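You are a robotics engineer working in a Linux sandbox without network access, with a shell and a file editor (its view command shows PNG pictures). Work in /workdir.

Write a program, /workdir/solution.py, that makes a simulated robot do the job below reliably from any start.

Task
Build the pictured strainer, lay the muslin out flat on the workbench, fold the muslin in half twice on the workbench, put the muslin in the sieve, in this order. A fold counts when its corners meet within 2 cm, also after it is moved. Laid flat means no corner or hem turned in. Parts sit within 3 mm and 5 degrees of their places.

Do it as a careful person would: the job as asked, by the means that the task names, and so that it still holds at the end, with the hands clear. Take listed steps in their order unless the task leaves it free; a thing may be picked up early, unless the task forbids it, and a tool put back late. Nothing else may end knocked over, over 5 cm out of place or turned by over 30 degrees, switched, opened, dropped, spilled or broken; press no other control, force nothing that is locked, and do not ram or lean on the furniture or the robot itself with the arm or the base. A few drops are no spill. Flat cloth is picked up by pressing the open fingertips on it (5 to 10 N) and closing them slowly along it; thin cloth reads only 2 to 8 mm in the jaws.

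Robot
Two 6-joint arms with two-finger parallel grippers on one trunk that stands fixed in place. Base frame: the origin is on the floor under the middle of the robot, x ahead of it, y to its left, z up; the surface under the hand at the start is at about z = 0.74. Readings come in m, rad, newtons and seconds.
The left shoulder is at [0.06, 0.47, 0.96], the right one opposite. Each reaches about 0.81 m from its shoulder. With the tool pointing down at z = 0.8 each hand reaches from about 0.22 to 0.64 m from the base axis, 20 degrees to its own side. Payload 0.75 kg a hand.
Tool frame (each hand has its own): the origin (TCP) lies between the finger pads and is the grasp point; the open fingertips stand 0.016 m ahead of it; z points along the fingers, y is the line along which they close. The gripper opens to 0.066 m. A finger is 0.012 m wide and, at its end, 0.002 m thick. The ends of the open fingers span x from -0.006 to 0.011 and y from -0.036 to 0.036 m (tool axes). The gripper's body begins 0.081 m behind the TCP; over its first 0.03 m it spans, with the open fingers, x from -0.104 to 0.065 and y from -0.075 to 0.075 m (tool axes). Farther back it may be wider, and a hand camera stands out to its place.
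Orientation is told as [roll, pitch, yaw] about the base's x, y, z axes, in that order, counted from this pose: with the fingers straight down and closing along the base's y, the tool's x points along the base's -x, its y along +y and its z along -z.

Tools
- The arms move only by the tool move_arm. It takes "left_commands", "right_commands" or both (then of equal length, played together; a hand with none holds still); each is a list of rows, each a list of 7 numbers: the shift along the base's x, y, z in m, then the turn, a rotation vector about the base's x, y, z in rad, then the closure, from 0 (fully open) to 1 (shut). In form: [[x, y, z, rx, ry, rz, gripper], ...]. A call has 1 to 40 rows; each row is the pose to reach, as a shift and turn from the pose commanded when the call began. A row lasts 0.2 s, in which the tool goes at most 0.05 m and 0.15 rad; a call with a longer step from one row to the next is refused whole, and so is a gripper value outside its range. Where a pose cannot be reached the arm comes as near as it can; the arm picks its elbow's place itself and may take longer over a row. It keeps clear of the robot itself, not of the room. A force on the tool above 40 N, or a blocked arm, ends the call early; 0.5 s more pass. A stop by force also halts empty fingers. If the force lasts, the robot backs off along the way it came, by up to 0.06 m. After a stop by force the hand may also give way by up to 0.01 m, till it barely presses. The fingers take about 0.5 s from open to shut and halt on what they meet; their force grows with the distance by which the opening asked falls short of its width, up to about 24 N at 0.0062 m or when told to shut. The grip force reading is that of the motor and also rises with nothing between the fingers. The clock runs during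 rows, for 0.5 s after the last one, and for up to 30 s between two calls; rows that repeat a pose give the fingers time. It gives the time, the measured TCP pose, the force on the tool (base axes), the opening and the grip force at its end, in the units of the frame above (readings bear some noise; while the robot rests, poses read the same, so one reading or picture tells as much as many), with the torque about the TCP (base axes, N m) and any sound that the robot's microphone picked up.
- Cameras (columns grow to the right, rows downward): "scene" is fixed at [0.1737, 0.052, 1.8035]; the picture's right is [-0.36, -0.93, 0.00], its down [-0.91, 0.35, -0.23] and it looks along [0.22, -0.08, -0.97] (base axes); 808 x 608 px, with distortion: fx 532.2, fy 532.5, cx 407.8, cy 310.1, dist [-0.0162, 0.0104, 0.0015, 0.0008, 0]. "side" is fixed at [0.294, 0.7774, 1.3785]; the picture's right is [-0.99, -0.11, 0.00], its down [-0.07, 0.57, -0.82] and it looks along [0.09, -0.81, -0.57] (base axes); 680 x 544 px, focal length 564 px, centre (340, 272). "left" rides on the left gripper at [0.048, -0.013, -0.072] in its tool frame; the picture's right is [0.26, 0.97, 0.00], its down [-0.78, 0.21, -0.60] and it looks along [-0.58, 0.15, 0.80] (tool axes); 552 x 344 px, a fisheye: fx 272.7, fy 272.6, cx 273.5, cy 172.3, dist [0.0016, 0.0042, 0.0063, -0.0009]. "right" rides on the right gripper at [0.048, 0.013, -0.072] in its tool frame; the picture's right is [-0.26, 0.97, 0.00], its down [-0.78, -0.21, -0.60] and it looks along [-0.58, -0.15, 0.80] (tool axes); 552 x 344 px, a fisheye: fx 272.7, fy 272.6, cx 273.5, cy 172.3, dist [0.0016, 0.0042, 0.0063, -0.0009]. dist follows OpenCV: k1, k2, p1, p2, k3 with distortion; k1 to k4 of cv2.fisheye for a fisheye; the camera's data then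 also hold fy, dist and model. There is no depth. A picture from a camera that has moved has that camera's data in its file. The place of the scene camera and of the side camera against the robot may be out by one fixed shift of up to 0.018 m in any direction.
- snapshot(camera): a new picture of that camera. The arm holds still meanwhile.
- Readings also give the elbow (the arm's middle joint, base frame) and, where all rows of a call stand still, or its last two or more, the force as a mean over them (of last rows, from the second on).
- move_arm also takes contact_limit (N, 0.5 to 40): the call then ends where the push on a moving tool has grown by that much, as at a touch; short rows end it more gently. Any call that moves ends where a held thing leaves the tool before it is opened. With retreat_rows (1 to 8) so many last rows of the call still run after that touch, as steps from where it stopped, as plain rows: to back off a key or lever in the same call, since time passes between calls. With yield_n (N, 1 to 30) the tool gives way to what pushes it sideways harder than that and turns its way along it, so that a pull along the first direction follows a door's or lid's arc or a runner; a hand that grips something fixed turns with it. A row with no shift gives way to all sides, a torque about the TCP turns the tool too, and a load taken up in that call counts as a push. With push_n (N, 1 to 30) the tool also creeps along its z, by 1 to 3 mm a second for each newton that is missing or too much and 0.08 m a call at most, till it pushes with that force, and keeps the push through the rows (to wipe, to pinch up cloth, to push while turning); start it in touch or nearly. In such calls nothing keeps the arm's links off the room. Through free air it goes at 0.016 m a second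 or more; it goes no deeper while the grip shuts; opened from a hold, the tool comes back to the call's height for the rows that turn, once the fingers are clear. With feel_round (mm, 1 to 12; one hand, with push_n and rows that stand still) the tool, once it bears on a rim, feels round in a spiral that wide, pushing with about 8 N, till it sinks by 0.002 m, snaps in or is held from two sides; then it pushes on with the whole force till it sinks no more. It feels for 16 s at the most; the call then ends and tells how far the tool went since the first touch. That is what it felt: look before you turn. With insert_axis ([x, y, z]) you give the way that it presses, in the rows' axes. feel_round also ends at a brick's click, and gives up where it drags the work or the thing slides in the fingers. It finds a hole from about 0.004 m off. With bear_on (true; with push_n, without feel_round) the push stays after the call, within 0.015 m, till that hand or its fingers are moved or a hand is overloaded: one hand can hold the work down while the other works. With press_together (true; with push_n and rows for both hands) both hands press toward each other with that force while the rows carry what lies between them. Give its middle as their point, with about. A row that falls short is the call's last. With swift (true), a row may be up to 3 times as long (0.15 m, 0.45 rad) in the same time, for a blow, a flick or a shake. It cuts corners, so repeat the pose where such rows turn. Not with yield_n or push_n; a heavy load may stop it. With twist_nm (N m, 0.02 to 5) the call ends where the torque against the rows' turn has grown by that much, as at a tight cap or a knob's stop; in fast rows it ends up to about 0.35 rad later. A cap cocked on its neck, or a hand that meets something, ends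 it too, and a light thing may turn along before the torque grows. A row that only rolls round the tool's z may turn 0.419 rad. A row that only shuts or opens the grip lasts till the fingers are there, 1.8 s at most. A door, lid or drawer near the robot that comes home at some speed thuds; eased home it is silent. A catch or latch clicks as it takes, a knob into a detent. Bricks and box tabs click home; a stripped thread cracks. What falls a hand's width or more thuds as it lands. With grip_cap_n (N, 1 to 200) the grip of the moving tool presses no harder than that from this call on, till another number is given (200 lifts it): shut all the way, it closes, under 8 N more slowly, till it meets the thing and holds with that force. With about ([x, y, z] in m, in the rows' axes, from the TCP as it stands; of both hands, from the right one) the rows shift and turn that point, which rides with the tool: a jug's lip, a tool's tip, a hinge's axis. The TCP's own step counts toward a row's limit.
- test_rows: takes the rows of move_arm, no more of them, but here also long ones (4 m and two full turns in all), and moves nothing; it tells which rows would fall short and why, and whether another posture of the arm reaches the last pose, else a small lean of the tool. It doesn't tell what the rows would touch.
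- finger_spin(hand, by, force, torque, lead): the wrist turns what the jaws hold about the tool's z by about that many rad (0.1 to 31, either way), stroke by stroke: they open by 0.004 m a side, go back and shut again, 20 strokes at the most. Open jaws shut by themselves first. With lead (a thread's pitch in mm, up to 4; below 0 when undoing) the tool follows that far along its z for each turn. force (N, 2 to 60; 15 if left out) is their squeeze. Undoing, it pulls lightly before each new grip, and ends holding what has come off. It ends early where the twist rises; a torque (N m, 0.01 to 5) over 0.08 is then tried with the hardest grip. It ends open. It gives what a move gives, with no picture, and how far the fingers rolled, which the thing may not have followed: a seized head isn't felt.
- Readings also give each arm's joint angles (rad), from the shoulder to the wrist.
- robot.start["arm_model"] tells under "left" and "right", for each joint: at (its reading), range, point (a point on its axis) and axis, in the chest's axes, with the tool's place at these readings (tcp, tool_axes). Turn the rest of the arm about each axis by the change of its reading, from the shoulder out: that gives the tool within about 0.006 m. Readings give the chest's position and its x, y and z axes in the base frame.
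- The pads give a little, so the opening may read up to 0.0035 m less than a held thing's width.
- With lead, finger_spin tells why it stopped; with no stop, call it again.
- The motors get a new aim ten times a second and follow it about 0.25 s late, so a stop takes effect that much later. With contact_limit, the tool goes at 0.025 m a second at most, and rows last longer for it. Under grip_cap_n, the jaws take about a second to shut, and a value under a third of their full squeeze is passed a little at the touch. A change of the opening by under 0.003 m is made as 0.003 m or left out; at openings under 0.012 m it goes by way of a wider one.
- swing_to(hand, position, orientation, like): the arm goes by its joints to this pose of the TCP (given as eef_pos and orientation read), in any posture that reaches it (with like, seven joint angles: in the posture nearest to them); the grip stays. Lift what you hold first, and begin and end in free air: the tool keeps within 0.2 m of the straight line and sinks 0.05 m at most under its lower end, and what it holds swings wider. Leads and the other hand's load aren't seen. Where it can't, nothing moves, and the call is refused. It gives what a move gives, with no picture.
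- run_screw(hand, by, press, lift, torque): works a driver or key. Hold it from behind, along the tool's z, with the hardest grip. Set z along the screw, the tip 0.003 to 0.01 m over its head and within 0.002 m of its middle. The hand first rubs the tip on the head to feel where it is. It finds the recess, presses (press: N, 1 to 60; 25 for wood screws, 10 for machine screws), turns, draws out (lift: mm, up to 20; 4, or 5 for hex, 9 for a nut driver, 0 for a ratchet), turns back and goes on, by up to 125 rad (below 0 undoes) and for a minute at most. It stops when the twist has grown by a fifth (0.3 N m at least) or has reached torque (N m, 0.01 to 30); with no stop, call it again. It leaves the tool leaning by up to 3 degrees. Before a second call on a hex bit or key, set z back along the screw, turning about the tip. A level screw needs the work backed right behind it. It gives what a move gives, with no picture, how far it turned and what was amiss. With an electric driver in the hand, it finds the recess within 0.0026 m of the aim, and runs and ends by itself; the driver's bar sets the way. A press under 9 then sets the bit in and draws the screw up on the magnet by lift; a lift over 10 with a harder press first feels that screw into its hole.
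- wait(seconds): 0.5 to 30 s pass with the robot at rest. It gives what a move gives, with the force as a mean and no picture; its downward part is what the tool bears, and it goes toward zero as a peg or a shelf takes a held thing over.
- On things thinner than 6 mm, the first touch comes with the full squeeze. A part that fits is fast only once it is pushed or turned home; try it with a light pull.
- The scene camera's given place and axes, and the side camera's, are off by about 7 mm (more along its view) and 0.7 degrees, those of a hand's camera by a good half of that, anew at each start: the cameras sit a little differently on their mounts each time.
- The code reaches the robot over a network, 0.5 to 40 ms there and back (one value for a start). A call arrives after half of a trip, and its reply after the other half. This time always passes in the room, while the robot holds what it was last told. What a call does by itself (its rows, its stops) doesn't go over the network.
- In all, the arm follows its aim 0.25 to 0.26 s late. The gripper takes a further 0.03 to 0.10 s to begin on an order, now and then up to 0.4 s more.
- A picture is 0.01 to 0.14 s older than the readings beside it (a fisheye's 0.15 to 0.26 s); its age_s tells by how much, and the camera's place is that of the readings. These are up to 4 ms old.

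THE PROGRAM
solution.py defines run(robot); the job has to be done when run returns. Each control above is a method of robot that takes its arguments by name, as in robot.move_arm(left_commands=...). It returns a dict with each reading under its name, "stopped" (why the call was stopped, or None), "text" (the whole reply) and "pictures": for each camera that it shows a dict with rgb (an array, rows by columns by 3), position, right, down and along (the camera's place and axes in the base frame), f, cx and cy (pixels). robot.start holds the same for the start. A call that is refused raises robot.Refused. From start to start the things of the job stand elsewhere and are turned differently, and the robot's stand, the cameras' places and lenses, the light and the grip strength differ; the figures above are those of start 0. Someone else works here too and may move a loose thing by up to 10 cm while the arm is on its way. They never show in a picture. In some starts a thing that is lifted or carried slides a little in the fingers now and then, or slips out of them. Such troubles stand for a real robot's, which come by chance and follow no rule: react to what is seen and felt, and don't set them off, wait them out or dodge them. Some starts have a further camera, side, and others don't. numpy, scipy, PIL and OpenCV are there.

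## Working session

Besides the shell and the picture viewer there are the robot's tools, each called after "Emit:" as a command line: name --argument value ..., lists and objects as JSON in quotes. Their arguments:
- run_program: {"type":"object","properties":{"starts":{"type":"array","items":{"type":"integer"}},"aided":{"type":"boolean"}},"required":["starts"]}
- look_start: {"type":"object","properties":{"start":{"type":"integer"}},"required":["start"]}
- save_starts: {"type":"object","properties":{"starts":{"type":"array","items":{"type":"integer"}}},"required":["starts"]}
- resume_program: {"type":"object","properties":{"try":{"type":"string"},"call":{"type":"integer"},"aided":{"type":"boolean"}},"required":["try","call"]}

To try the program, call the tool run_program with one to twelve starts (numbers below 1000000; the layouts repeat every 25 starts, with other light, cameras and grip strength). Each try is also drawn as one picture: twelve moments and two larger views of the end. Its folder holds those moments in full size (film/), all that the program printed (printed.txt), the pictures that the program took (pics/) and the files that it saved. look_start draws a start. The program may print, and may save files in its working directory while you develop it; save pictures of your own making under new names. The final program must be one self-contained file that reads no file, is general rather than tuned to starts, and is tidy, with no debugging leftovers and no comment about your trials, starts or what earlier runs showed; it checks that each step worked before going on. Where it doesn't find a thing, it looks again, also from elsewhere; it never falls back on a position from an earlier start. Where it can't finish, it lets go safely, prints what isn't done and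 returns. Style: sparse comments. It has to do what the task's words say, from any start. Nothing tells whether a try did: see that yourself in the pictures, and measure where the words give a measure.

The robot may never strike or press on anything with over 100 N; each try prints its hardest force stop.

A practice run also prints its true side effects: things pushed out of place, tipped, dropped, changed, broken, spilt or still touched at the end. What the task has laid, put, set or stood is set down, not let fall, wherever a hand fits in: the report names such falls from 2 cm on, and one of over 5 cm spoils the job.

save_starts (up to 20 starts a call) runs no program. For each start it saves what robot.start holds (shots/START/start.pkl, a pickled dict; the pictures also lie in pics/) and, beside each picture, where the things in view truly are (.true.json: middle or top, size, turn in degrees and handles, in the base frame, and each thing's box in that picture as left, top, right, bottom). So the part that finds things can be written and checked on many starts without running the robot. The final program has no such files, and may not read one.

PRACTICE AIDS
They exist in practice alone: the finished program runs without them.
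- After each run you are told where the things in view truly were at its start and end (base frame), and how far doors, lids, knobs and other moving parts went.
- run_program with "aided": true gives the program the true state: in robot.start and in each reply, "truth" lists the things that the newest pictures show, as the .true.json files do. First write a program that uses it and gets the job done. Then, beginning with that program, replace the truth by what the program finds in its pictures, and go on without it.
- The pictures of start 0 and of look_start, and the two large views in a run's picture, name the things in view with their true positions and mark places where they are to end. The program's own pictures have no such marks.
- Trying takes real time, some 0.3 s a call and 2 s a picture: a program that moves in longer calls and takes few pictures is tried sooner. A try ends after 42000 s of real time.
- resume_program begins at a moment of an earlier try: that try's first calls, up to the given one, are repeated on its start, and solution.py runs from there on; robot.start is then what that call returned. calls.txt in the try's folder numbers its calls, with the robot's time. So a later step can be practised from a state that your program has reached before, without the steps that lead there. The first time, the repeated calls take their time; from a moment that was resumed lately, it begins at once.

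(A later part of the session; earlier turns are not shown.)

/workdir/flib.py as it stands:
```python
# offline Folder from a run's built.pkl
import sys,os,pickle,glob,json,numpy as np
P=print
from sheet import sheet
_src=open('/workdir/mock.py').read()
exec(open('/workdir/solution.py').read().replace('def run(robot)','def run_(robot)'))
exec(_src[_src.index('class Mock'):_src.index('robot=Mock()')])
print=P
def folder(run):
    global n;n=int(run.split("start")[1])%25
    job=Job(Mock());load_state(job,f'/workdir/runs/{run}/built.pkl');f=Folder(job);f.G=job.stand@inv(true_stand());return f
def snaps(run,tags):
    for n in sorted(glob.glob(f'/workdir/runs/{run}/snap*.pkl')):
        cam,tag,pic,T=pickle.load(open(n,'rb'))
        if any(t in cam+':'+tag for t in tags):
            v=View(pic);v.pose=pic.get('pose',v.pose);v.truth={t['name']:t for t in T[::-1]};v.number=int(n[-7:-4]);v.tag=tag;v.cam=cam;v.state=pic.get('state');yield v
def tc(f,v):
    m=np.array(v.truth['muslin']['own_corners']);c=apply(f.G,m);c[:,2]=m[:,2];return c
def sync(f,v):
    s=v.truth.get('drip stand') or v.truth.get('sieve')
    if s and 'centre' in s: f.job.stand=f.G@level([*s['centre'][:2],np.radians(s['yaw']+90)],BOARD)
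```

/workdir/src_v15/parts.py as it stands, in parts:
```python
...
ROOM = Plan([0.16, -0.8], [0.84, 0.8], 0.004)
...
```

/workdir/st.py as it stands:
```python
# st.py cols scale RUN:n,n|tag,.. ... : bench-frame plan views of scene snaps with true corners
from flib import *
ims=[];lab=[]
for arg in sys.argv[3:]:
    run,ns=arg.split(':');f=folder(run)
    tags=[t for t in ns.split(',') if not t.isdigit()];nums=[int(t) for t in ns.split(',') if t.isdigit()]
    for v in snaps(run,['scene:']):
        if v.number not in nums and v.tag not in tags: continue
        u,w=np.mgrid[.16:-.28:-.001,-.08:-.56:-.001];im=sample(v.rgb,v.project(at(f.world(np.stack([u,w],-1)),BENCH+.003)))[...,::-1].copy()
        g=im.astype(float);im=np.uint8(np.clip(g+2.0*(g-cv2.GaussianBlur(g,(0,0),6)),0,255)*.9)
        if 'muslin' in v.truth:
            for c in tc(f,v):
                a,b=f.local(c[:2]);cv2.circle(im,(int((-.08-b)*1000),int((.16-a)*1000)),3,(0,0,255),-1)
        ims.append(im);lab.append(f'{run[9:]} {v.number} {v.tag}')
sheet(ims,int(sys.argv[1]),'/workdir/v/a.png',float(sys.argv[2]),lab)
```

Emit:
run_program --starts '[30,36,52,54,104,116,27,39,41,63,113,119]' --aided true

```text
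start 30: the program ran to its end; ended at 293 s after 196 calls; force stops 2, the hardest at 40 N; side effects: none; picture: runs/079_start30/film.png
truly, at the start (base frame, m): bamboo leg middle [0.338, 0.324, 0.81], turned 89.0 degrees; bamboo leg middle [0.336, 0.264, 0.81], turned 89.0 degrees; bamboo leg middle [0.335, 0.204, 0.81], turned 89.0 degrees; bamboo leg middle [0.334, 0.144, 0.81], turned 89.0 degrees; sieve middle [0.551, 0.4, 0.772], turned 178.0 degrees; muslin middle [0.461, -0.12, 0.76], its own corners [[0.552, -0.113, 0.741], [0.5, -0.052, 0.741], [0.399, -0.062, 0.741], [0.477, -0.2, 0.741]], 21% lying open; workbench top [0.599, -0.096, 0.74], turned 89.0 degrees; sieve top [0.551, 0.4, 0.772], turned -2.0 degrees; drip stand middle [0.495, 0.171, 0.771], turned -91.0 degrees; parts board middle [0.462, 0.292, 0.75], turned -91.0 degrees; basket middle [0.374, -0.462, 0.765], turned -91.0 degrees
truly, at the end (base frame, m): bamboo leg middle [0.338, 0.324, 0.81], turned 89.0 degrees; bamboo leg middle [0.336, 0.264, 0.81], turned 89.0 degrees; bamboo leg middle [0.335, 0.204, 0.81], turned 89.0 degrees; bamboo leg middle [0.334, 0.144, 0.81], turned 89.0 degrees; sieve middle [0.551, 0.4, 0.772], turned 178.0 degrees; muslin middle [0.342, -0.123, 0.747], its own corners [[0.287, -0.01, 0.746], [0.295, -0.253, 0.75], [0.295, -0.252, 0.741], [0.31, -0.02, 0.742]], 39% lying open; workbench top [0.599, -0.096, 0.74], turned 89.0 degrees; sieve top [0.551, 0.4, 0.772], turned -2.0 degrees; basket middle [0.374, -0.462, 0.765], turned -91.0 degrees; parts board middle [0.462, 0.292, 0.75], turned -91.0 degrees; steel platter middle [0.549, -0.465, 0.752], turned -91.0 degrees; drip stand middle [0.495, 0.171, 0.771], turned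 -91.0 degrees; small balance middle [0.482, -0.679, 0.772], turned -91.0 degrees; yellow key middle [0.403, -0.727, 0.773], slid to -0.0 (shut 0.0, open 0.002)
truly, parts that move: yellow key slides from 0 (shut) to 2 (open) mm: -0 at the start, -0 to -0 on the way, -0 at the end

start 36: the program ran to its end; ended at 339 s after 209 calls; force stops 2, the hardest at 40 N; side effects: none; picture: runs/079_start36/film.png
truly, at the start (base frame, m): bamboo leg middle [0.335, 0.333, 0.81], turned 91.0 degrees; bamboo leg middle [0.336, 0.273, 0.81], turned 91.0 degrees; bamboo leg middle [0.337, 0.213, 0.81], turned 91.0 degrees; bamboo leg middle [0.338, 0.153, 0.81], turned 91.0 degrees; sieve middle [0.553, 0.444, 0.772], turned -10.0 degrees; muslin middle [0.397, -0.078, 0.762], its own corners [[0.46, -0.142, 0.754], [0.461, -0.054, 0.74], [0.344, 0.003, 0.742], [0.377, -0.147, 0.741]], 23% lying open; workbench top [0.61, -0.078, 0.74], turned 91.0 degrees; sieve top [0.553, 0.444, 0.772], turned 170.0 degrees; drip stand middle [0.497, 0.185, 0.771], turned -89.0 degrees; parts board middle [0.461, 0.305, 0.75], turned -89.0 degrees
truly, at the end (base frame, m): bamboo leg middle [0.335, 0.333, 0.81], turned 91.0 degrees; bamboo leg middle [0.336, 0.273, 0.81], turned 91.0 degrees; bamboo leg middle [0.337, 0.213, 0.81], turned 91.0 degrees; bamboo leg middle [0.338, 0.153, 0.81], turned 91.0 degrees; sieve middle [0.553, 0.444, 0.772], turned -10.0 degrees; muslin middle [0.382, -0.122, 0.744], its own corners [[0.294, -0.137, 0.759], [0.296, -0.108, 0.757], [0.296, -0.128, 0.741], [0.301, -0.11, 0.744]], 27% lying open; workbench top [0.61, -0.078, 0.74], turned 91.0 degrees; sieve top [0.553, 0.444, 0.772], turned 170.0 degrees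; basket middle [0.396, -0.451, 0.765], turned -89.0 degrees; parts board middle [0.461, 0.305, 0.75], turned -89.0 degrees; steel platter middle [0.571, -0.449, 0.752], turned -89.0 degrees; drip stand middle [0.497, 0.185, 0.771], turned -89.0 degrees; small balance middle [0.511, -0.664, 0.772], turned -89.0 degrees; yellow key middle [0.433, -0.715, 0.773], slid to -0.0 (shut 0.0, open 0.002)
truly, parts that move: yellow key slides from 0 (shut) to 2 (open) mm: -0 at the start, -0 to -0 on the way, -0 at the end

start 52: the program ran to its end; ended at 314 s after 208 calls; force stops 0; side effects: none; picture: runs/079_start52/film.png
truly, at the start (base frame, m): bamboo leg middle [0.392, 0.387, 0.81], turned 87.0 degrees; bamboo leg middle [0.389, 0.327, 0.81], turned 87.0 degrees; bamboo leg middle [0.385, 0.267, 0.81], turned 87.0 degrees; bamboo leg middle [0.382, 0.207, 0.81], turned 87.0 degrees; sieve middle [0.557, 0.467, 0.772], turned -93.0 degrees; muslin middle [0.46, -0.065, 0.761], its own corners [[0.55, -0.058, 0.748], [0.495, -0.015, 0.741], [0.384, -0.01, 0.741], [0.458, -0.168, 0.741]], 22% lying open; workbench top [0.637, -0.043, 0.74], turned 87.0 degrees; sieve top [0.557, 0.467, 0.772], turned 87.0 degrees; drip stand middle [0.543, 0.228, 0.771], turned -93.0 degrees; parts board middle [0.515, 0.35, 0.75], turned -93.0 degrees
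truly, at the end (base frame, m): bamboo leg middle [0.392, 0.387, 0.81], turned 87.0 degrees; bamboo leg middle [0.389, 0.327, 0.81], turned 87.0 degrees; bamboo leg middle [0.385, 0.267, 0.81], turned 87.0 degrees; bamboo leg middle [0.382, 0.207, 0.81], turned 87.0 degrees; sieve middle [0.557, 0.467, 0.772], turned -93.0 degrees; muslin middle [0.391, -0.148, 0.743], its own corners [[0.369, -0.215, 0.741], [0.426, -0.311, 0.741], [0.553, -0.087, 0.75], [0.332, 0.025, 0.742]], 76% lying open; workbench top [0.637, -0.043, 0.74], turned 87.0 degrees; sieve top [0.557, 0.467, 0.772], turned 87.0 degrees; basket middle [0.397, -0.4, 0.765], turned -93.0 degrees; parts board middle [0.515, 0.35, 0.75], turned -93.0 degrees; steel platter middle [0.572, -0.41, 0.752], turned -93.0 degrees; drip stand middle [0.543, 0.228, 0.771], turned -93.0 degrees; small balance middle [0.496, -0.621, 0.772], turned -93.0 degrees; yellow key middle [0.416, -0.666, 0.773], slid to -0.0 (shut 0.0, open 0.002)
truly, parts that move: yellow key slides from 0 (shut) to 2 (open) mm: -0 at the start, -0 to -0 on the way, -0 at the end

start 54: the program ran to its end; ended at 316 s after 209 calls; force stops 0; side effects: none; picture: runs/079_start54/film.png
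truly, at the start (base frame, m): bamboo leg middle [0.324, 0.265, 0.81], turned 93.0 degrees; bamboo leg middle [0.327, 0.205, 0.81], turned 93.0 degrees; bamboo leg middle [0.33, 0.145, 0.81], turned 93.0 degrees; bamboo leg middle [0.333, 0.086, 0.81], turned 93.0 degrees; sieve middle [0.48, 0.363, 0.772], turned -87.0 degrees; muslin middle [0.525, -0.177, 0.761], its own corners [[0.617, -0.199, 0.753], [0.577, -0.119, 0.74], [0.462, -0.1, 0.741], [0.528, -0.247, 0.741]], 23% lying open; workbench top [0.613, -0.136, 0.74], turned 93.0 degrees; sieve top [0.48, 0.363, 0.772], turned 93.0 degrees; drip stand middle [0.491, 0.123, 0.771], turned -87.0 degrees; parts board middle [0.451, 0.241, 0.75], turned -87.0 degrees
truly, at the end (base frame, m): bamboo leg middle [0.324, 0.265, 0.81], turned 93.0 degrees; bamboo leg middle [0.327, 0.205, 0.81], turned 93.0 degrees; bamboo leg middle [0.33, 0.145, 0.81], turned 93.0 degrees; bamboo leg middle [0.333, 0.086, 0.81], turned 93.0 degrees; sieve middle [0.48, 0.363, 0.772], turned -87.0 degrees; muslin middle [0.391, -0.211, 0.743], its own corners [[0.324, -0.09, 0.755], [0.344, -0.336, 0.746], [0.338, -0.349, 0.747], [0.314, -0.083, 0.741]], 51% lying open; workbench top [0.613, -0.136, 0.74], turned 93.0 degrees; sieve top [0.48, 0.363, 0.772], turned 93.0 degrees; basket middle [0.412, -0.516, 0.765], turned -87.0 degrees; parts board middle [0.451, 0.241, 0.75], turned -87.0 degrees; steel platter middle [0.587, -0.508, 0.752], turned -87.0 degrees; drip stand middle [0.491, 0.123, 0.771], turned -87.0 degrees; small balance middle [0.534, -0.726, 0.772], turned -87.0 degrees; yellow key middle [0.459, -0.779, 0.773], slid to -0.0 (shut 0.0, open 0.002)
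truly, parts that move: yellow key slides from 0 (shut) to 2 (open) mm: -0 at the start, -0 to -0 on the way, -0 at the end

start 104: the program ran to its end; ended at 359 s after 234 calls; force stops 1, the hardest at 40 N; side effects: none; picture: runs/079_start104/film.png
truly, at the start (base frame, m): bamboo leg middle [0.324, 0.265, 0.81], turned 93.0 degrees; bamboo leg middle [0.327, 0.205, 0.81], turned 93.0 degrees; bamboo leg middle [0.33, 0.145, 0.81], turned 93.0 degrees; bamboo leg middle [0.333, 0.086, 0.81], turned 93.0 degrees; sieve middle [0.48, 0.363, 0.772], turned -87.0 degrees; muslin middle [0.525, -0.177, 0.761], its own corners [[0.617, -0.199, 0.753], [0.577, -0.119, 0.74], [0.462, -0.1, 0.741], [0.528, -0.247, 0.741]], 23% lying open; workbench top [0.613, -0.136, 0.74], turned 93.0 degrees; sieve top [0.48, 0.363, 0.772], turned 93.0 degrees; drip stand middle [0.491, 0.123, 0.771], turned -87.0 degrees; parts board middle [0.451, 0.241, 0.75], turned -87.0 degrees; leaflet middle [0.779, 0.214, 0.873], turned -76.0 degrees
truly, at the end (base frame, m): bamboo leg middle [0.324, 0.265, 0.81], turned 93.0 degrees; bamboo leg middle [0.327, 0.205, 0.81], turned 93.0 degrees; bamboo leg middle [0.33, 0.145, 0.81], turned 93.0 degrees; bamboo leg middle [0.333, 0.086, 0.81], turned 93.0 degrees; sieve middle [0.48, 0.363, 0.772], turned -87.0 degrees; muslin middle [0.387, -0.17, 0.744], its own corners [[0.318, -0.182, 0.766], [0.297, -0.173, 0.744], [0.295, -0.18, 0.743], [0.302, -0.169, 0.758]], 27% lying open; workbench top [0.613, -0.136, 0.74], turned 93.0 degrees; sieve top [0.48, 0.363, 0.772], turned 93.0 degrees; basket middle [0.412, -0.516, 0.765], turned -87.0 degrees; parts board middle [0.451, 0.241, 0.75], turned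 -87.0 degrees; steel platter middle [0.587, -0.508, 0.752], turned -87.0 degrees; drip stand middle [0.491, 0.123, 0.771], turned -87.0 degrees; small balance middle [0.534, -0.726, 0.772], turned -87.0 degrees; yellow key middle [0.459, -0.779, 0.773], slid to -0.0 (shut 0.0, open 0.002)
truly, parts that move: yellow key slides from 0 (shut) to 2 (open) mm: -0 at the start, -0 to -0 on the way, -0 at the end

start 116: the program ran to its end; ended at 300 s after 200 calls; force stops 0; side effects: none; picture: runs/079_start116/film.png
truly, at the start (base frame, m): bamboo leg middle [0.328, 0.351, 0.81], turned 92.0 degrees; bamboo leg middle [0.33, 0.291, 0.81], turned 92.0 degrees; bamboo leg middle [0.333, 0.231, 0.81], turned 92.0 degrees; bamboo leg middle [0.336, 0.171, 0.81], turned 92.0 degrees; sieve middle [0.512, 0.465, 0.772], turned -10.0 degrees; muslin middle [0.499, -0.123, 0.759], its own corners [[0.584, -0.093, 0.748], [0.516, -0.046, 0.741], [0.424, -0.097, 0.773], [0.525, -0.211, 0.74]], 21% lying open; workbench top [0.615, -0.052, 0.74], turned 92.0 degrees; sieve top [0.512, 0.465, 0.772], turned 170.0 degrees; parts board middle [0.454, 0.326, 0.75], turned -88.0 degrees; drip stand middle [0.494, 0.208, 0.771], turned -88.0 degrees; leaflet middle [0.778, 0.183, 0.873], turned -90.0 degrees; basket middle [0.412, -0.432, 0.765], turned -88.0 degrees
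truly, at the end (base frame, m): bamboo leg middle [0.328, 0.351, 0.81], turned 92.0 degrees; bamboo leg middle [0.33, 0.291, 0.81], turned 92.0 degrees; bamboo leg middle [0.333, 0.231, 0.81], turned 92.0 degrees; bamboo leg middle [0.336, 0.171, 0.81], turned 92.0 degrees; sieve middle [0.512, 0.465, 0.772], turned -10.0 degrees; muslin middle [0.327, -0.155, 0.745], its own corners [[0.246, -0.075, 0.701], [0.307, -0.314, 0.741], [0.278, -0.264, 0.749], [0.285, -0.006, 0.741]], 46% lying open; workbench top [0.615, -0.052, 0.74], turned 92.0 degrees; sieve top [0.512, 0.465, 0.772], turned 170.0 degrees; basket middle [0.412, -0.432, 0.765], turned -88.0 degrees; parts board middle [0.454, 0.326, 0.75], turned -88.0 degrees; steel platter middle [0.587, -0.424, 0.752], turned -88.0 degrees; drip stand middle [0.494, 0.208, 0.771], turned -88.0 degrees; small balance middle [0.533, -0.641, 0.772], turned -88.0 degrees; yellow key middle [0.457, -0.695, 0.773], slid to -0.0 (shut 0.0, open 0.002)
truly, parts that move: yellow key slides from 0 (shut) to 2 (open) mm: -0 at the start, -0 to -0 on the way, -0 at the end

start 27: the program ran to its end; ended at 296 s after 195 calls; force stops 1, the hardest at 41 N; side effects: none; picture: runs/079_start27/film.png
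truly, at the start (base frame, m): bamboo leg middle [0.392, 0.387, 0.81], turned 87.0 degrees; bamboo leg middle [0.389, 0.327, 0.81], turned 87.0 degrees; bamboo leg middle [0.385, 0.267, 0.81], turned 87.0 degrees; bamboo leg middle [0.382, 0.207, 0.81], turned 87.0 degrees; sieve middle [0.557, 0.467, 0.772], turned -93.0 degrees; muslin middle [0.46, -0.065, 0.761], its own corners [[0.55, -0.058, 0.748], [0.495, -0.015, 0.741], [0.384, -0.01, 0.741], [0.458, -0.168, 0.741]], 22% lying open; workbench top [0.637, -0.043, 0.74], turned 87.0 degrees; sieve top [0.557, 0.467, 0.772], turned 87.0 degrees; drip stand middle [0.543, 0.228, 0.771], turned -93.0 degrees; parts board middle [0.515, 0.35, 0.75], turned -93.0 degrees; basket middle [0.397, -0.4, 0.765], turned -93.0 degrees
truly, at the end (base frame, m): bamboo leg middle [0.392, 0.387, 0.81], turned 87.0 degrees; bamboo leg middle [0.389, 0.327, 0.81], turned 87.0 degrees; bamboo leg middle [0.385, 0.267, 0.81], turned 87.0 degrees; bamboo leg middle [0.382, 0.207, 0.81], turned 87.0 degrees; sieve middle [0.557, 0.467, 0.772], turned -93.0 degrees; muslin middle [0.511, -0.126, 0.745], its own corners [[0.424, -0.143, 0.741], [0.578, -0.161, 0.74], [0.492, -0.059, 0.741], [0.403, 0.011, 0.744]], 63% lying open; workbench top [0.637, -0.043, 0.74], turned 87.0 degrees; sieve top [0.557, 0.467, 0.772], turned 87.0 degrees; basket middle [0.397, -0.4, 0.765], turned -93.0 degrees; parts board middle [0.515, 0.35, 0.75], turned -93.0 degrees; steel platter middle [0.572, -0.41, 0.752], turned -93.0 degrees; drip stand middle [0.543, 0.228, 0.771], turned -93.0 degrees; small balance middle [0.496, -0.621, 0.772], turned -93.0 degrees; yellow key middle [0.416, -0.666, 0.773], slid to -0.0 (shut 0.0, open 0.002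)
truly, parts that move: yellow key slides from 0 (shut) to 2 (open) mm: -0 at the start, -0 to -0 on the way, -0 at the end

start 39: the program ran to its end; ended at 339 s after 258 calls; force stops 0; side effects: none; picture: runs/079_start39/film.png
truly, at the start (base frame, m): bamboo leg middle [0.344, 0.343, 0.81], turned 90.0 degrees; bamboo leg middle [0.344, 0.283, 0.81], turned 90.0 degrees; bamboo leg middle [0.345, 0.223, 0.81], turned 90.0 degrees; bamboo leg middle [0.345, 0.163, 0.81], turned 90.0 degrees; sieve middle [0.554, 0.442, 0.772], turned 98.0 degrees; muslin middle [0.503, -0.109, 0.758], its own corners [[0.584, -0.113, 0.741], [0.537, -0.061, 0.741], [0.456, -0.097, 0.741], [0.51, -0.166, 0.741]], 20% lying open; workbench top [0.616, -0.069, 0.74], turned 90.0 degrees; sieve top [0.554, 0.442, 0.772], turned -82.0 degrees; drip stand middle [0.505, 0.195, 0.771], turned -90.0 degrees; parts board middle [0.469, 0.314, 0.75], turned -90.0 degrees; basket middle [0.4, -0.441, 0.765], turned -90.0 degrees
truly, at the end (base frame, m): bamboo leg middle [0.344, 0.343, 0.81], turned 90.0 degrees; bamboo leg middle [0.344, 0.283, 0.81], turned 90.0 degrees; bamboo leg middle [0.345, 0.223, 0.81], turned 90.0 degrees; bamboo leg middle [0.345, 0.163, 0.81], turned 90.0 degrees; sieve middle [0.554, 0.442, 0.772], turned 98.0 degrees; muslin middle [0.395, -0.115, 0.743], its own corners [[0.309, -0.133, 0.754], [0.304, -0.114, 0.741], [0.302, -0.117, 0.746], [0.319, -0.119, 0.743]], 27% lying open; workbench top [0.616, -0.069, 0.74], turned 90.0 degrees; sieve top [0.554, 0.442, 0.772], turned -82.0 degrees; basket middle [0.4, -0.441, 0.765], turned -90.0 degrees; parts board middle [0.469, 0.314, 0.75], turned -90.0 degrees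; steel platter middle [0.575, -0.44, 0.752], turned -90.0 degrees; drip stand middle [0.505, 0.195, 0.771], turned -90.0 degrees; small balance middle [0.514, -0.655, 0.772], turned -90.0 degrees; yellow key middle [0.436, -0.706, 0.773], slid to -0.0 (shut 0.0, open 0.002)
truly, parts that move: yellow key slides from 0 (shut) to 2 (open) mm: -0 at the start, -0 to -0 on the way, -0 at the end

start 41: the program ran to its end; ended at 378 s after 221 calls; force stops 0; side effects: none; picture: runs/079_start41/film.png
truly, at the start (base frame, m): bamboo leg middle [0.328, 0.351, 0.81], turned 93.0 degrees; bamboo leg middle [0.33, 0.291, 0.81], turned 93.0 degrees; bamboo leg middle [0.333, 0.231, 0.81], turned 93.0 degrees; bamboo leg middle [0.336, 0.171, 0.81], turned 93.0 degrees; sieve middle [0.512, 0.465, 0.772], turned -10.0 degrees; muslin middle [0.499, -0.123, 0.759], its own corners [[0.584, -0.092, 0.748], [0.516, -0.046, 0.741], [0.424, -0.097, 0.773], [0.525, -0.211, 0.74]], 21% lying open; workbench top [0.615, -0.052, 0.74], turned 93.0 degrees; sieve top [0.512, 0.465, 0.772], turned 170.0 degrees; drip stand middle [0.494, 0.208, 0.771], turned -87.0 degrees; parts board middle [0.454, 0.326, 0.75], turned -87.0 degrees; leaflet middle [0.778, 0.183, 0.873], turned -90.0 degrees; basket middle [0.412, -0.431, 0.765], turned -87.0 degrees
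truly, at the end (base frame, m): bamboo leg middle [0.328, 0.351, 0.81], turned 93.0 degrees; bamboo leg middle [0.33, 0.291, 0.81], turned 93.0 degrees; bamboo leg middle [0.333, 0.231, 0.81], turned 93.0 degrees; bamboo leg middle [0.336, 0.171, 0.81], turned 93.0 degrees; sieve middle [0.512, 0.465, 0.772], turned -10.0 degrees; muslin middle [0.418, -0.137, 0.742], its own corners [[0.295, -0.011, 0.757], [0.536, -0.013, 0.741], [0.557, -0.273, 0.745], [0.284, -0.266, 0.741]], 97% lying open; workbench top [0.615, -0.052, 0.74], turned 93.0 degrees; sieve top [0.512, 0.465, 0.772], turned 170.0 degrees; basket middle [0.412, -0.431, 0.765], turned -87.0 degrees; parts board middle [0.454, 0.326, 0.75], turned -87.0 degrees; steel platter middle [0.587, -0.424, 0.752], turned -87.0 degrees; drip stand middle [0.494, 0.208, 0.771], turned -87.0 degrees; small balance middle [0.533, -0.641, 0.772], turned -87.0 degrees; yellow key middle [0.458, -0.695, 0.773], slid to -0.0 (shut 0.0, open 0.002)
truly, parts that move: yellow key slides from 0 (shut) to 2 (open) mm: -0 at the start, -0 to -0 on the way, -0 at the end

start 63: the program ran to its end; ended at 301 s after 169 calls; force stops 0; side effects: none; picture: runs/079_start63/film.png
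truly, at the start (base frame, m): bamboo leg middle [0.296, 0.266, 0.81], turned 97.0 degrees; bamboo leg middle [0.303, 0.206, 0.81], turned 97.0 degrees; bamboo leg middle [0.31, 0.147, 0.81], turned 97.0 degrees; bamboo leg middle [0.317, 0.087, 0.81], turned 97.0 degrees; sieve middle [0.535, 0.38, 0.772], turned 8.0 degrees; muslin middle [0.517, -0.193, 0.76], its own corners [[0.613, -0.18, 0.748], [0.549, -0.131, 0.741], [0.449, -0.156, 0.741], [0.525, -0.291, 0.741]], 21% lying open; workbench top [0.611, -0.116, 0.74], turned 97.0 degrees; sieve top [0.535, 0.38, 0.772], turned -172.0 degrees; parts board middle [0.424, 0.25, 0.75], turned -83.0 degrees; drip stand middle [0.472, 0.135, 0.771], turned -83.0 degrees
truly, at the end (base frame, m): bamboo leg middle [0.296, 0.266, 0.81], turned 97.0 degrees; bamboo leg middle [0.303, 0.206, 0.81], turned 97.0 degrees; bamboo leg middle [0.31, 0.147, 0.81], turned 97.0 degrees; bamboo leg middle [0.317, 0.087, 0.81], turned 97.0 degrees; sieve middle [0.535, 0.38, 0.772], turned 8.0 degrees; muslin middle [0.437, -0.164, 0.742], its own corners [[0.318, -0.315, 0.741], [0.311, -0.062, 0.741], [0.554, -0.012, 0.741], [0.59, -0.279, 0.741]], 96% lying open; workbench top [0.611, -0.116, 0.74], turned 97.0 degrees; sieve top [0.535, 0.38, 0.772], turned -172.0 degrees; basket middle [0.435, -0.508, 0.765], turned -83.0 degrees; parts board middle [0.424, 0.25, 0.75], turned -83.0 degrees; steel platter middle [0.609, -0.488, 0.752], turned -83.0 degrees; drip stand middle [0.472, 0.135, 0.771], turned -83.0 degrees; small balance middle [0.571, -0.709, 0.772], turned -83.0 degrees; yellow key middle [0.499, -0.768, 0.773], slid to -0.0 (shut 0.0, open 0.002)
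truly, parts that move: yellow key slides from 0 (shut) to 2 (open) mm: -0 at the start, -0 to -0 on the way, -0 at the end

start 113: the program ran to its end; ended at 299 s after 194 calls; force stops 0; side effects: none; picture: runs/079_start113/film.png
truly, at the start (base frame, m): bamboo leg middle [0.297, 0.266, 0.81], turned 96.0 degrees; bamboo leg middle [0.303, 0.206, 0.81], turned 96.0 degrees; bamboo leg middle [0.31, 0.147, 0.81], turned 96.0 degrees; bamboo leg middle [0.317, 0.087, 0.81], turned 96.0 degrees; sieve middle [0.535, 0.38, 0.772], turned 8.0 degrees; muslin middle [0.517, -0.193, 0.76], its own corners [[0.613, -0.18, 0.748], [0.549, -0.131, 0.741], [0.449, -0.156, 0.741], [0.525, -0.291, 0.741]], 21% lying open; workbench top [0.611, -0.116, 0.74], turned 96.0 degrees; sieve top [0.535, 0.38, 0.772], turned -172.0 degrees; drip stand middle [0.472, 0.135, 0.771], turned -84.0 degrees; parts board middle [0.424, 0.25, 0.75], turned -84.0 degrees
truly, at the end (base frame, m): bamboo leg middle [0.297, 0.266, 0.81], turned 96.0 degrees; bamboo leg middle [0.303, 0.206, 0.81], turned 96.0 degrees; bamboo leg middle [0.31, 0.147, 0.81], turned 96.0 degrees; bamboo leg middle [0.317, 0.087, 0.81], turned 96.0 degrees; sieve middle [0.535, 0.38, 0.772], turned 8.0 degrees; muslin middle [0.39, -0.172, 0.743], its own corners [[0.3, -0.178, 0.75], [0.303, -0.179, 0.755], [0.298, -0.174, 0.741], [0.303, -0.173, 0.747]], 27% lying open; workbench top [0.611, -0.116, 0.74], turned 96.0 degrees; sieve top [0.535, 0.38, 0.772], turned -172.0 degrees; basket middle [0.435, -0.508, 0.765], turned -84.0 degrees; parts board middle [0.424, 0.25, 0.75], turned -84.0 degrees; steel platter middle [0.609, -0.489, 0.752], turned -84.0 degrees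; drip stand middle [0.472, 0.135, 0.771], turned -84.0 degrees; small balance middle [0.571, -0.709, 0.772], turned -84.0 degrees; yellow key middle [0.499, -0.768, 0.773], slid to -0.0 (shut 0.0, open 0.002)
truly, parts that move: yellow key slides from 0 (shut) to 2 (open) mm: -0 at the start, -0 to -0 on the way, -0 at the end

start 119: the program ran to its end; ended at 286 s after 161 calls; force stops 0; side effects: none; picture: runs/079_start119/film.png
truly, at the start (base frame, m): bamboo leg middle [0.32, 0.198, 0.81], turned 91.0 degrees; bamboo leg middle [0.322, 0.138, 0.81], turned 91.0 degrees; bamboo leg middle [0.323, 0.078, 0.81], turned 91.0 degrees; bamboo leg middle [0.325, 0.018, 0.81], turned 91.0 degrees; sieve middle [0.454, 0.321, 0.772], turned 2.0 degrees; muslin middle [0.422, -0.214, 0.755], its own corners [[0.539, -0.203, 0.743], [0.473, -0.141, 0.741], [0.364, -0.128, 0.744], [0.36, -0.345, 0.742]], 37% lying open; workbench top [0.6, -0.21, 0.74], turned 91.0 degrees; sieve top [0.454, 0.321, 0.772], turned -178.0 degrees; parts board middle [0.446, 0.171, 0.75], turned -89.0 degrees; drip stand middle [0.484, 0.052, 0.771], turned -89.0 degrees
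truly, at the end (base frame, m): bamboo leg middle [0.32, 0.198, 0.81], turned 91.0 degrees; bamboo leg middle [0.322, 0.138, 0.81], turned 91.0 degrees; bamboo leg middle [0.323, 0.078, 0.81], turned 91.0 degrees; bamboo leg middle [0.325, 0.018, 0.81], turned 91.0 degrees; sieve middle [0.454, 0.321, 0.772], turned 2.0 degrees; muslin middle [0.42, -0.233, 0.742], its own corners [[0.541, -0.379, 0.741], [0.555, -0.119, 0.741], [0.295, -0.095, 0.746], [0.271, -0.344, 0.741]], 94% lying open; workbench top [0.6, -0.21, 0.74], turned 91.0 degrees; sieve top [0.454, 0.321, 0.772], turned -178.0 degrees; basket middle [0.39, -0.586, 0.765], turned -89.0 degrees; parts board middle [0.446, 0.171, 0.75], turned -89.0 degrees; steel platter middle [0.565, -0.581, 0.752], turned -89.0 degrees; drip stand middle [0.484, 0.052, 0.771], turned -89.0 degrees; small balance middle [0.507, -0.798, 0.772], turned -89.0 degrees; yellow key middle [0.431, -0.85, 0.773], slid to -0.0 (shut 0.0, open 0.002)
truly, parts that move: yellow key slides from 0 (shut) to 2 (open) mm: -0 at the start, -0 to -0 on the way, -0 at the end
```

```bash
cd /workdir; cat > f2.sh <<'E'
#!/bin/bash
for d in runs/$1_start*; do grep -E "^RAW1|pinch B|rolled|split|SLIP|^RAW2|^COMB|^FOLD2|^END|scooped|Not" $d/log.txt | tr -s ' ' | sed -E 's/\[ /[/g; s/^(FOLD2|COMB|RAW2|END).*gap ([0-9]+) ([0-9]+)/\1 \2\/\3/; s/ # [0-9]+//; s/RAW1 /\n   @/; s/ t[0-9]+ s-?[0-9]+//; s/rolled .* tilt [-0-9.]+//; s/pinch //' | tr '\n' ';' | sed "s/^/${d##*start}: /; s/;   @/\n  @/g"; echo; done | tr -s ' ' | cut -c1-200
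E
chmod +x f2.sh; ./f2.sh 079
```

```text
104: 
 @117 L [6 -3] R [-3 5] z [3 2 5 1]; B0 r8.8; split 0.0; [-41 -24 54] [-60 -164 16]; SLIP folded; SLIP lead;
 @308 L [0 -9] R [5 10] z [3 2 3 6]; B0 r2.4; split 0.19; [-55 -12 44] [-57 -15 27];RAW2 29/44;COMB 23/33;
113: 
 @185 L [11 -13] R [-4 8] z [3 20 17 4]; B0 r2.4; split 0.19; [-54 -30 23] [-25 -28 30];RAW2 78/78;COMB 79/79;FOLD2 7/16;
116: 
 @239 L [6 2] R [2 14] z [1 3 26 1]; B0 r10.0; split 0.0; [-58 12 30] [-36 -153 33]; SLIP folded;
119: 
 @84 L [-31 -10] R [6 15] z [1 5 1 1]; SLIP folded;
27: 
 @155 L [0 -12] R [3 4] z [1 9 17 8]; B0 r2.3; split 0.19; [-59 -22 46] [-52 -25 40];RAW2 21/23;COMB 24/27;FOLD2 23/26;
30: 
 @107 L [-7 -6] R [1 2] z [1 4 6 1]; B0 r2.2; split 0.1; [-53 -17 49] [-52 -22 25];RAW2 60/61;COMB 69/69;FOLD2 12/13;
36: SLIP take;
 @249 L [-20 -4] R [23 7] z [9 7 2 1]; B0 r2.3; split 0.37; [-36 -15 22] [-49 -20 7];RAW2 34/44;COMB 40/44;FOLD2 29/32;
39: SLIP take;
 @247 L [-10 -3] R [11 5] z [1 7 3 3]; B0 r2.3; split 0.03; [-32 23 46] [-55 -17 37];RAW2 25/31;COMB 27/35;FOLD2 20/24;

52: 
 @164 L [10 -8] R [-7 7] z [1 2 24 18]; B0 r3.0; split 0.54; [-60 22 55] [-45 -13 54];RAW2 19/24;COMB 16/19;FOLD2 19/19;
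54: 
 @99 L [-12 -10] R [10 8] z [2 7 20 2]; B0 r2.4; split 0.2; [-40 6 57] [-52 -23 26];RAW2 19/30;COMB 18/25;FOLD2 16/19;
 @311 L [10 -8] R [7 13] z [1 15 6 7]; SLIP folded;
63: SLIP lead;
```

```bash
cd /workdir && cat > fl.sh <<'E'
#!/bin/bash
r=$1; shift
for s in "$@"; do echo "=== $s"; grep -E "^state|spread|iron|wipe|turn|relay|pull|SLIP|pinch [HT]|hang|RAW1|FOLD2|ROOM" runs/${r}_start$s/log.txt | tr -s ' ' | sed -E 's/\[ /[/g; s/ s-?[0-9]+//g; s/ at \[.*\]//; s/pinch (.*) # [0-9]+/\1/; s/ f -?[0-9]+ -?[0-9]+//; s/(RAW1|FOLD2).*/ \1/' | tr -d '\n' | sed 's/state /\n/g'; echo; done
E
chmod +x fl.sh; ./fl.sh 079 41 63 119 36 39 30 54
```

```text
=== 41

59 0.21 # 18 spread 1 H0 l1.6 t16 r1.6 t8 hang [249 255]
101 0.81 59/56z1 24/33z1 3/6z1 60/43z1 # 27 iron
122 0.83 58/59z4 11/12z8 5/3z1 58/37z2 # 28 wipe wipe
151 0.84 55/54z2 9/8z8 5/3z1 54/36z3 # 29 turn
242 0.84 65/48z1 54/46z3 14/8z8 4/4z1 # 40 pull
253 0.87 46/25z7 46/43z1 14/10z8 3/4z1 # 41 iron
276 0.96 28/47z1 4/4z1 13/10z8 3/4z1 # 42 iron
297 0.96 30/49z1 4/4z1 14/10z8 3/5z1 # 43 wipe
308 0.95 33/55z1 4/5z1 14/10z8 3/6z1 # 44 relay -1 B H0 l1.9 t9 r1.6 t19 hang [230 242]
=== 63

8 0.21 # 1 spread 1 H0 l1.4 t4 r2.3 t7 STOP 33.9 lead<hoist<lay<spread<flatte in row 8 (left hand): the held thing left th SLIP lead
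49 0.26 # 8 spread -1 T0 l1.7 t19 r1.7 t14 hang [234 212]
83 0.66 64/40z17 19/25z17 66/64z1 97/76z2 # 16 iron
106 0.86 53/26z1 7/8z1 16/34z1 52/32z8 # 17 iron
128 0.86 51/25z1 7/9z1 19/41z6 49/30z8 # 18 wipe
147 0.85 52/26z1 8/8z1 21/42z6 46/35z8 # 19 turn
186 0.94 14/5z7 2/4z1 10/2z1 22/36z7 # 23 iron
207 0.98 0/7z5 2/3z1 10/4z1 19/30z1 # 24 relay 0 A H0 l1.7 t16 r2.3 t8 hang [239 248]
239 0.97 7/8z2 10/8z1 10/5z1 14/24z1 # 31 iron
259 0.98 4/6z1 2/4z1 12/6z1 18/27z1 # 32 turn
=== 119

8 0.37 # 1 spread 1 H0 l1.3 t1 r1.6 t12 hang [254 249]
47 0.96 5/5z7 3/11z6 4/5z1 7/4z10 # 10 H0 l1.6 t12 r1.6 t5 RAW1 SLIP folded
89 0.5 122/120z5 125/152z1 8/121z1 7/115z1 # 25 spread 1 T0 l0.4 t29 r1.4 t21 T1 l2.3 t22 hang [239 214]
144 0.5 8/2z8 7/9z1 120/221z1 123/240z6 # 35 spread -1 T0 l1.8 t22 r2.0 t59 hang [234 235]
183 0.53 88/59z35 125/313z3 63/62z8 12/9z13 # 43 spread 1 H0 l1.8 t28 r1.4 t15 hang [216 232]
221 0.49 # 51 spread -1 T0 l1.6 t35 r1.6 t26 hang [238 216]
263 0.69 103/45z11 81/94z1 4/9z1 43/31z1 # 59 iron
=== 36

8 0.23 # 1 spread 1 H0 l1.4 t5 r0.0 t37 H1 r0.0 t32 SLIP take
33 0.24 # 9 spread -1 T0 l0.0 t19 r2.8 t20 T1 l2.1 t22 hang [240 124]
90 0.68 70/28z15 111/186z13 8/5z5 6/7z1 # 19 iron
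113 0.77 31/6z1 100/177z15 10/10z6 3/6z1 # 20 iron
136 0.77 29/7z2 101/177z15 10/8z6 3/6z1 # 21 wipe wipe
166 0.82 39/13z15 76/113z27 3/0z6 4/6z1 # 22 iron
189 0.97 6/7z1 12/13z1 3/3z3 4/7z1 # 23
190 0.97 5/7z1 11/13z1 4/3z3 4/7z1 # 24 H0 l1.6 t27 r1.6 t14 RAW1 FOLD2
=== 39

8 0.2 # 1 spread 1 H0 l0.0 t28 r2.2 t11 H1 l0.0 t28 H2 l0.0 t20 SLIP take
103 0.25 # 14 spread -1 T0 l1.4 t10 r1.4 t13 hang [235 241]
143 0.47 # 23 spread -1 T0 l1.7 t14 r1.4 t25 hang [171 238]
180 0.75 74/89z1 61/52z5 6/5z1 34/39z11 # 31 iron
203 0.97 2/3z2 -2/3z9 8/1z1 14/17z11 # 32
204 0.97 1/3z2 -2/3z9 9/1z1 14/17z11 # 33 H0 l0.8 t11 r1.6 t11 H1 l1.8 t26 RAW1 FOLD2
=== 30

7 0.21 # 1 spread 1 H0 l1.5 t11 r2.0 t31 hang [206 192]
41 0.73 71/35z1 84/116z11 30/9z1 7/6z5 # 9 iron
65 0.96 2/4z2 0/4z1 6/7z1 8/6z5 # 10 H0 l1.8 t6 r1.8 t13 RAW1 FOLD2
220 0.27 # 52 spread 0 STOP 234.8 stroke<pinch<take<spread<fla in row 2 (right hand): the held thing left t T0 r0.0 t26 T1 r3.7 t13
262 0.37 # 58 spread 1 H0 l3.7 t18 r2.6 t5 hang [246 16]
=== 54

8 0.23 # 1 spread 1 H0 l2.0 t9 r1.6 t16 hang [239 224]
49 0.82 46/40z7 64/71z2 3/3z1 10/17z1 # 10 iron
72 0.99 3/4z6 6/8z16 3/4z1 7/6z1 # 11 H0 l2.0 t9 r2.0 t10 RAW1 FOLD2
192 0.27 # 51 spread 0 T0 r1.6 t17
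221 0.39 # 55 spread 1 H0 l2.4 t13 r2.4 t9 hang [210 247]
253 0.91 30/15z12 18/24z4 5/9z7 3/6z15 # 63 iron
276 0.98 4/5z9 6/11z3 -1/5z7 3/5z15 # 64 H0 l2.0 t11 r2.0 t7 RAW1 SLIP folded
```

```bash
cd /workdir && python3 st.py 6 0.8 079_start41:27,28,29,40,42,44 079_start63:17,19,23,24,31,32 079_start119:25,35,43,51,59 079_start36:21
```

```text
(no output)
```

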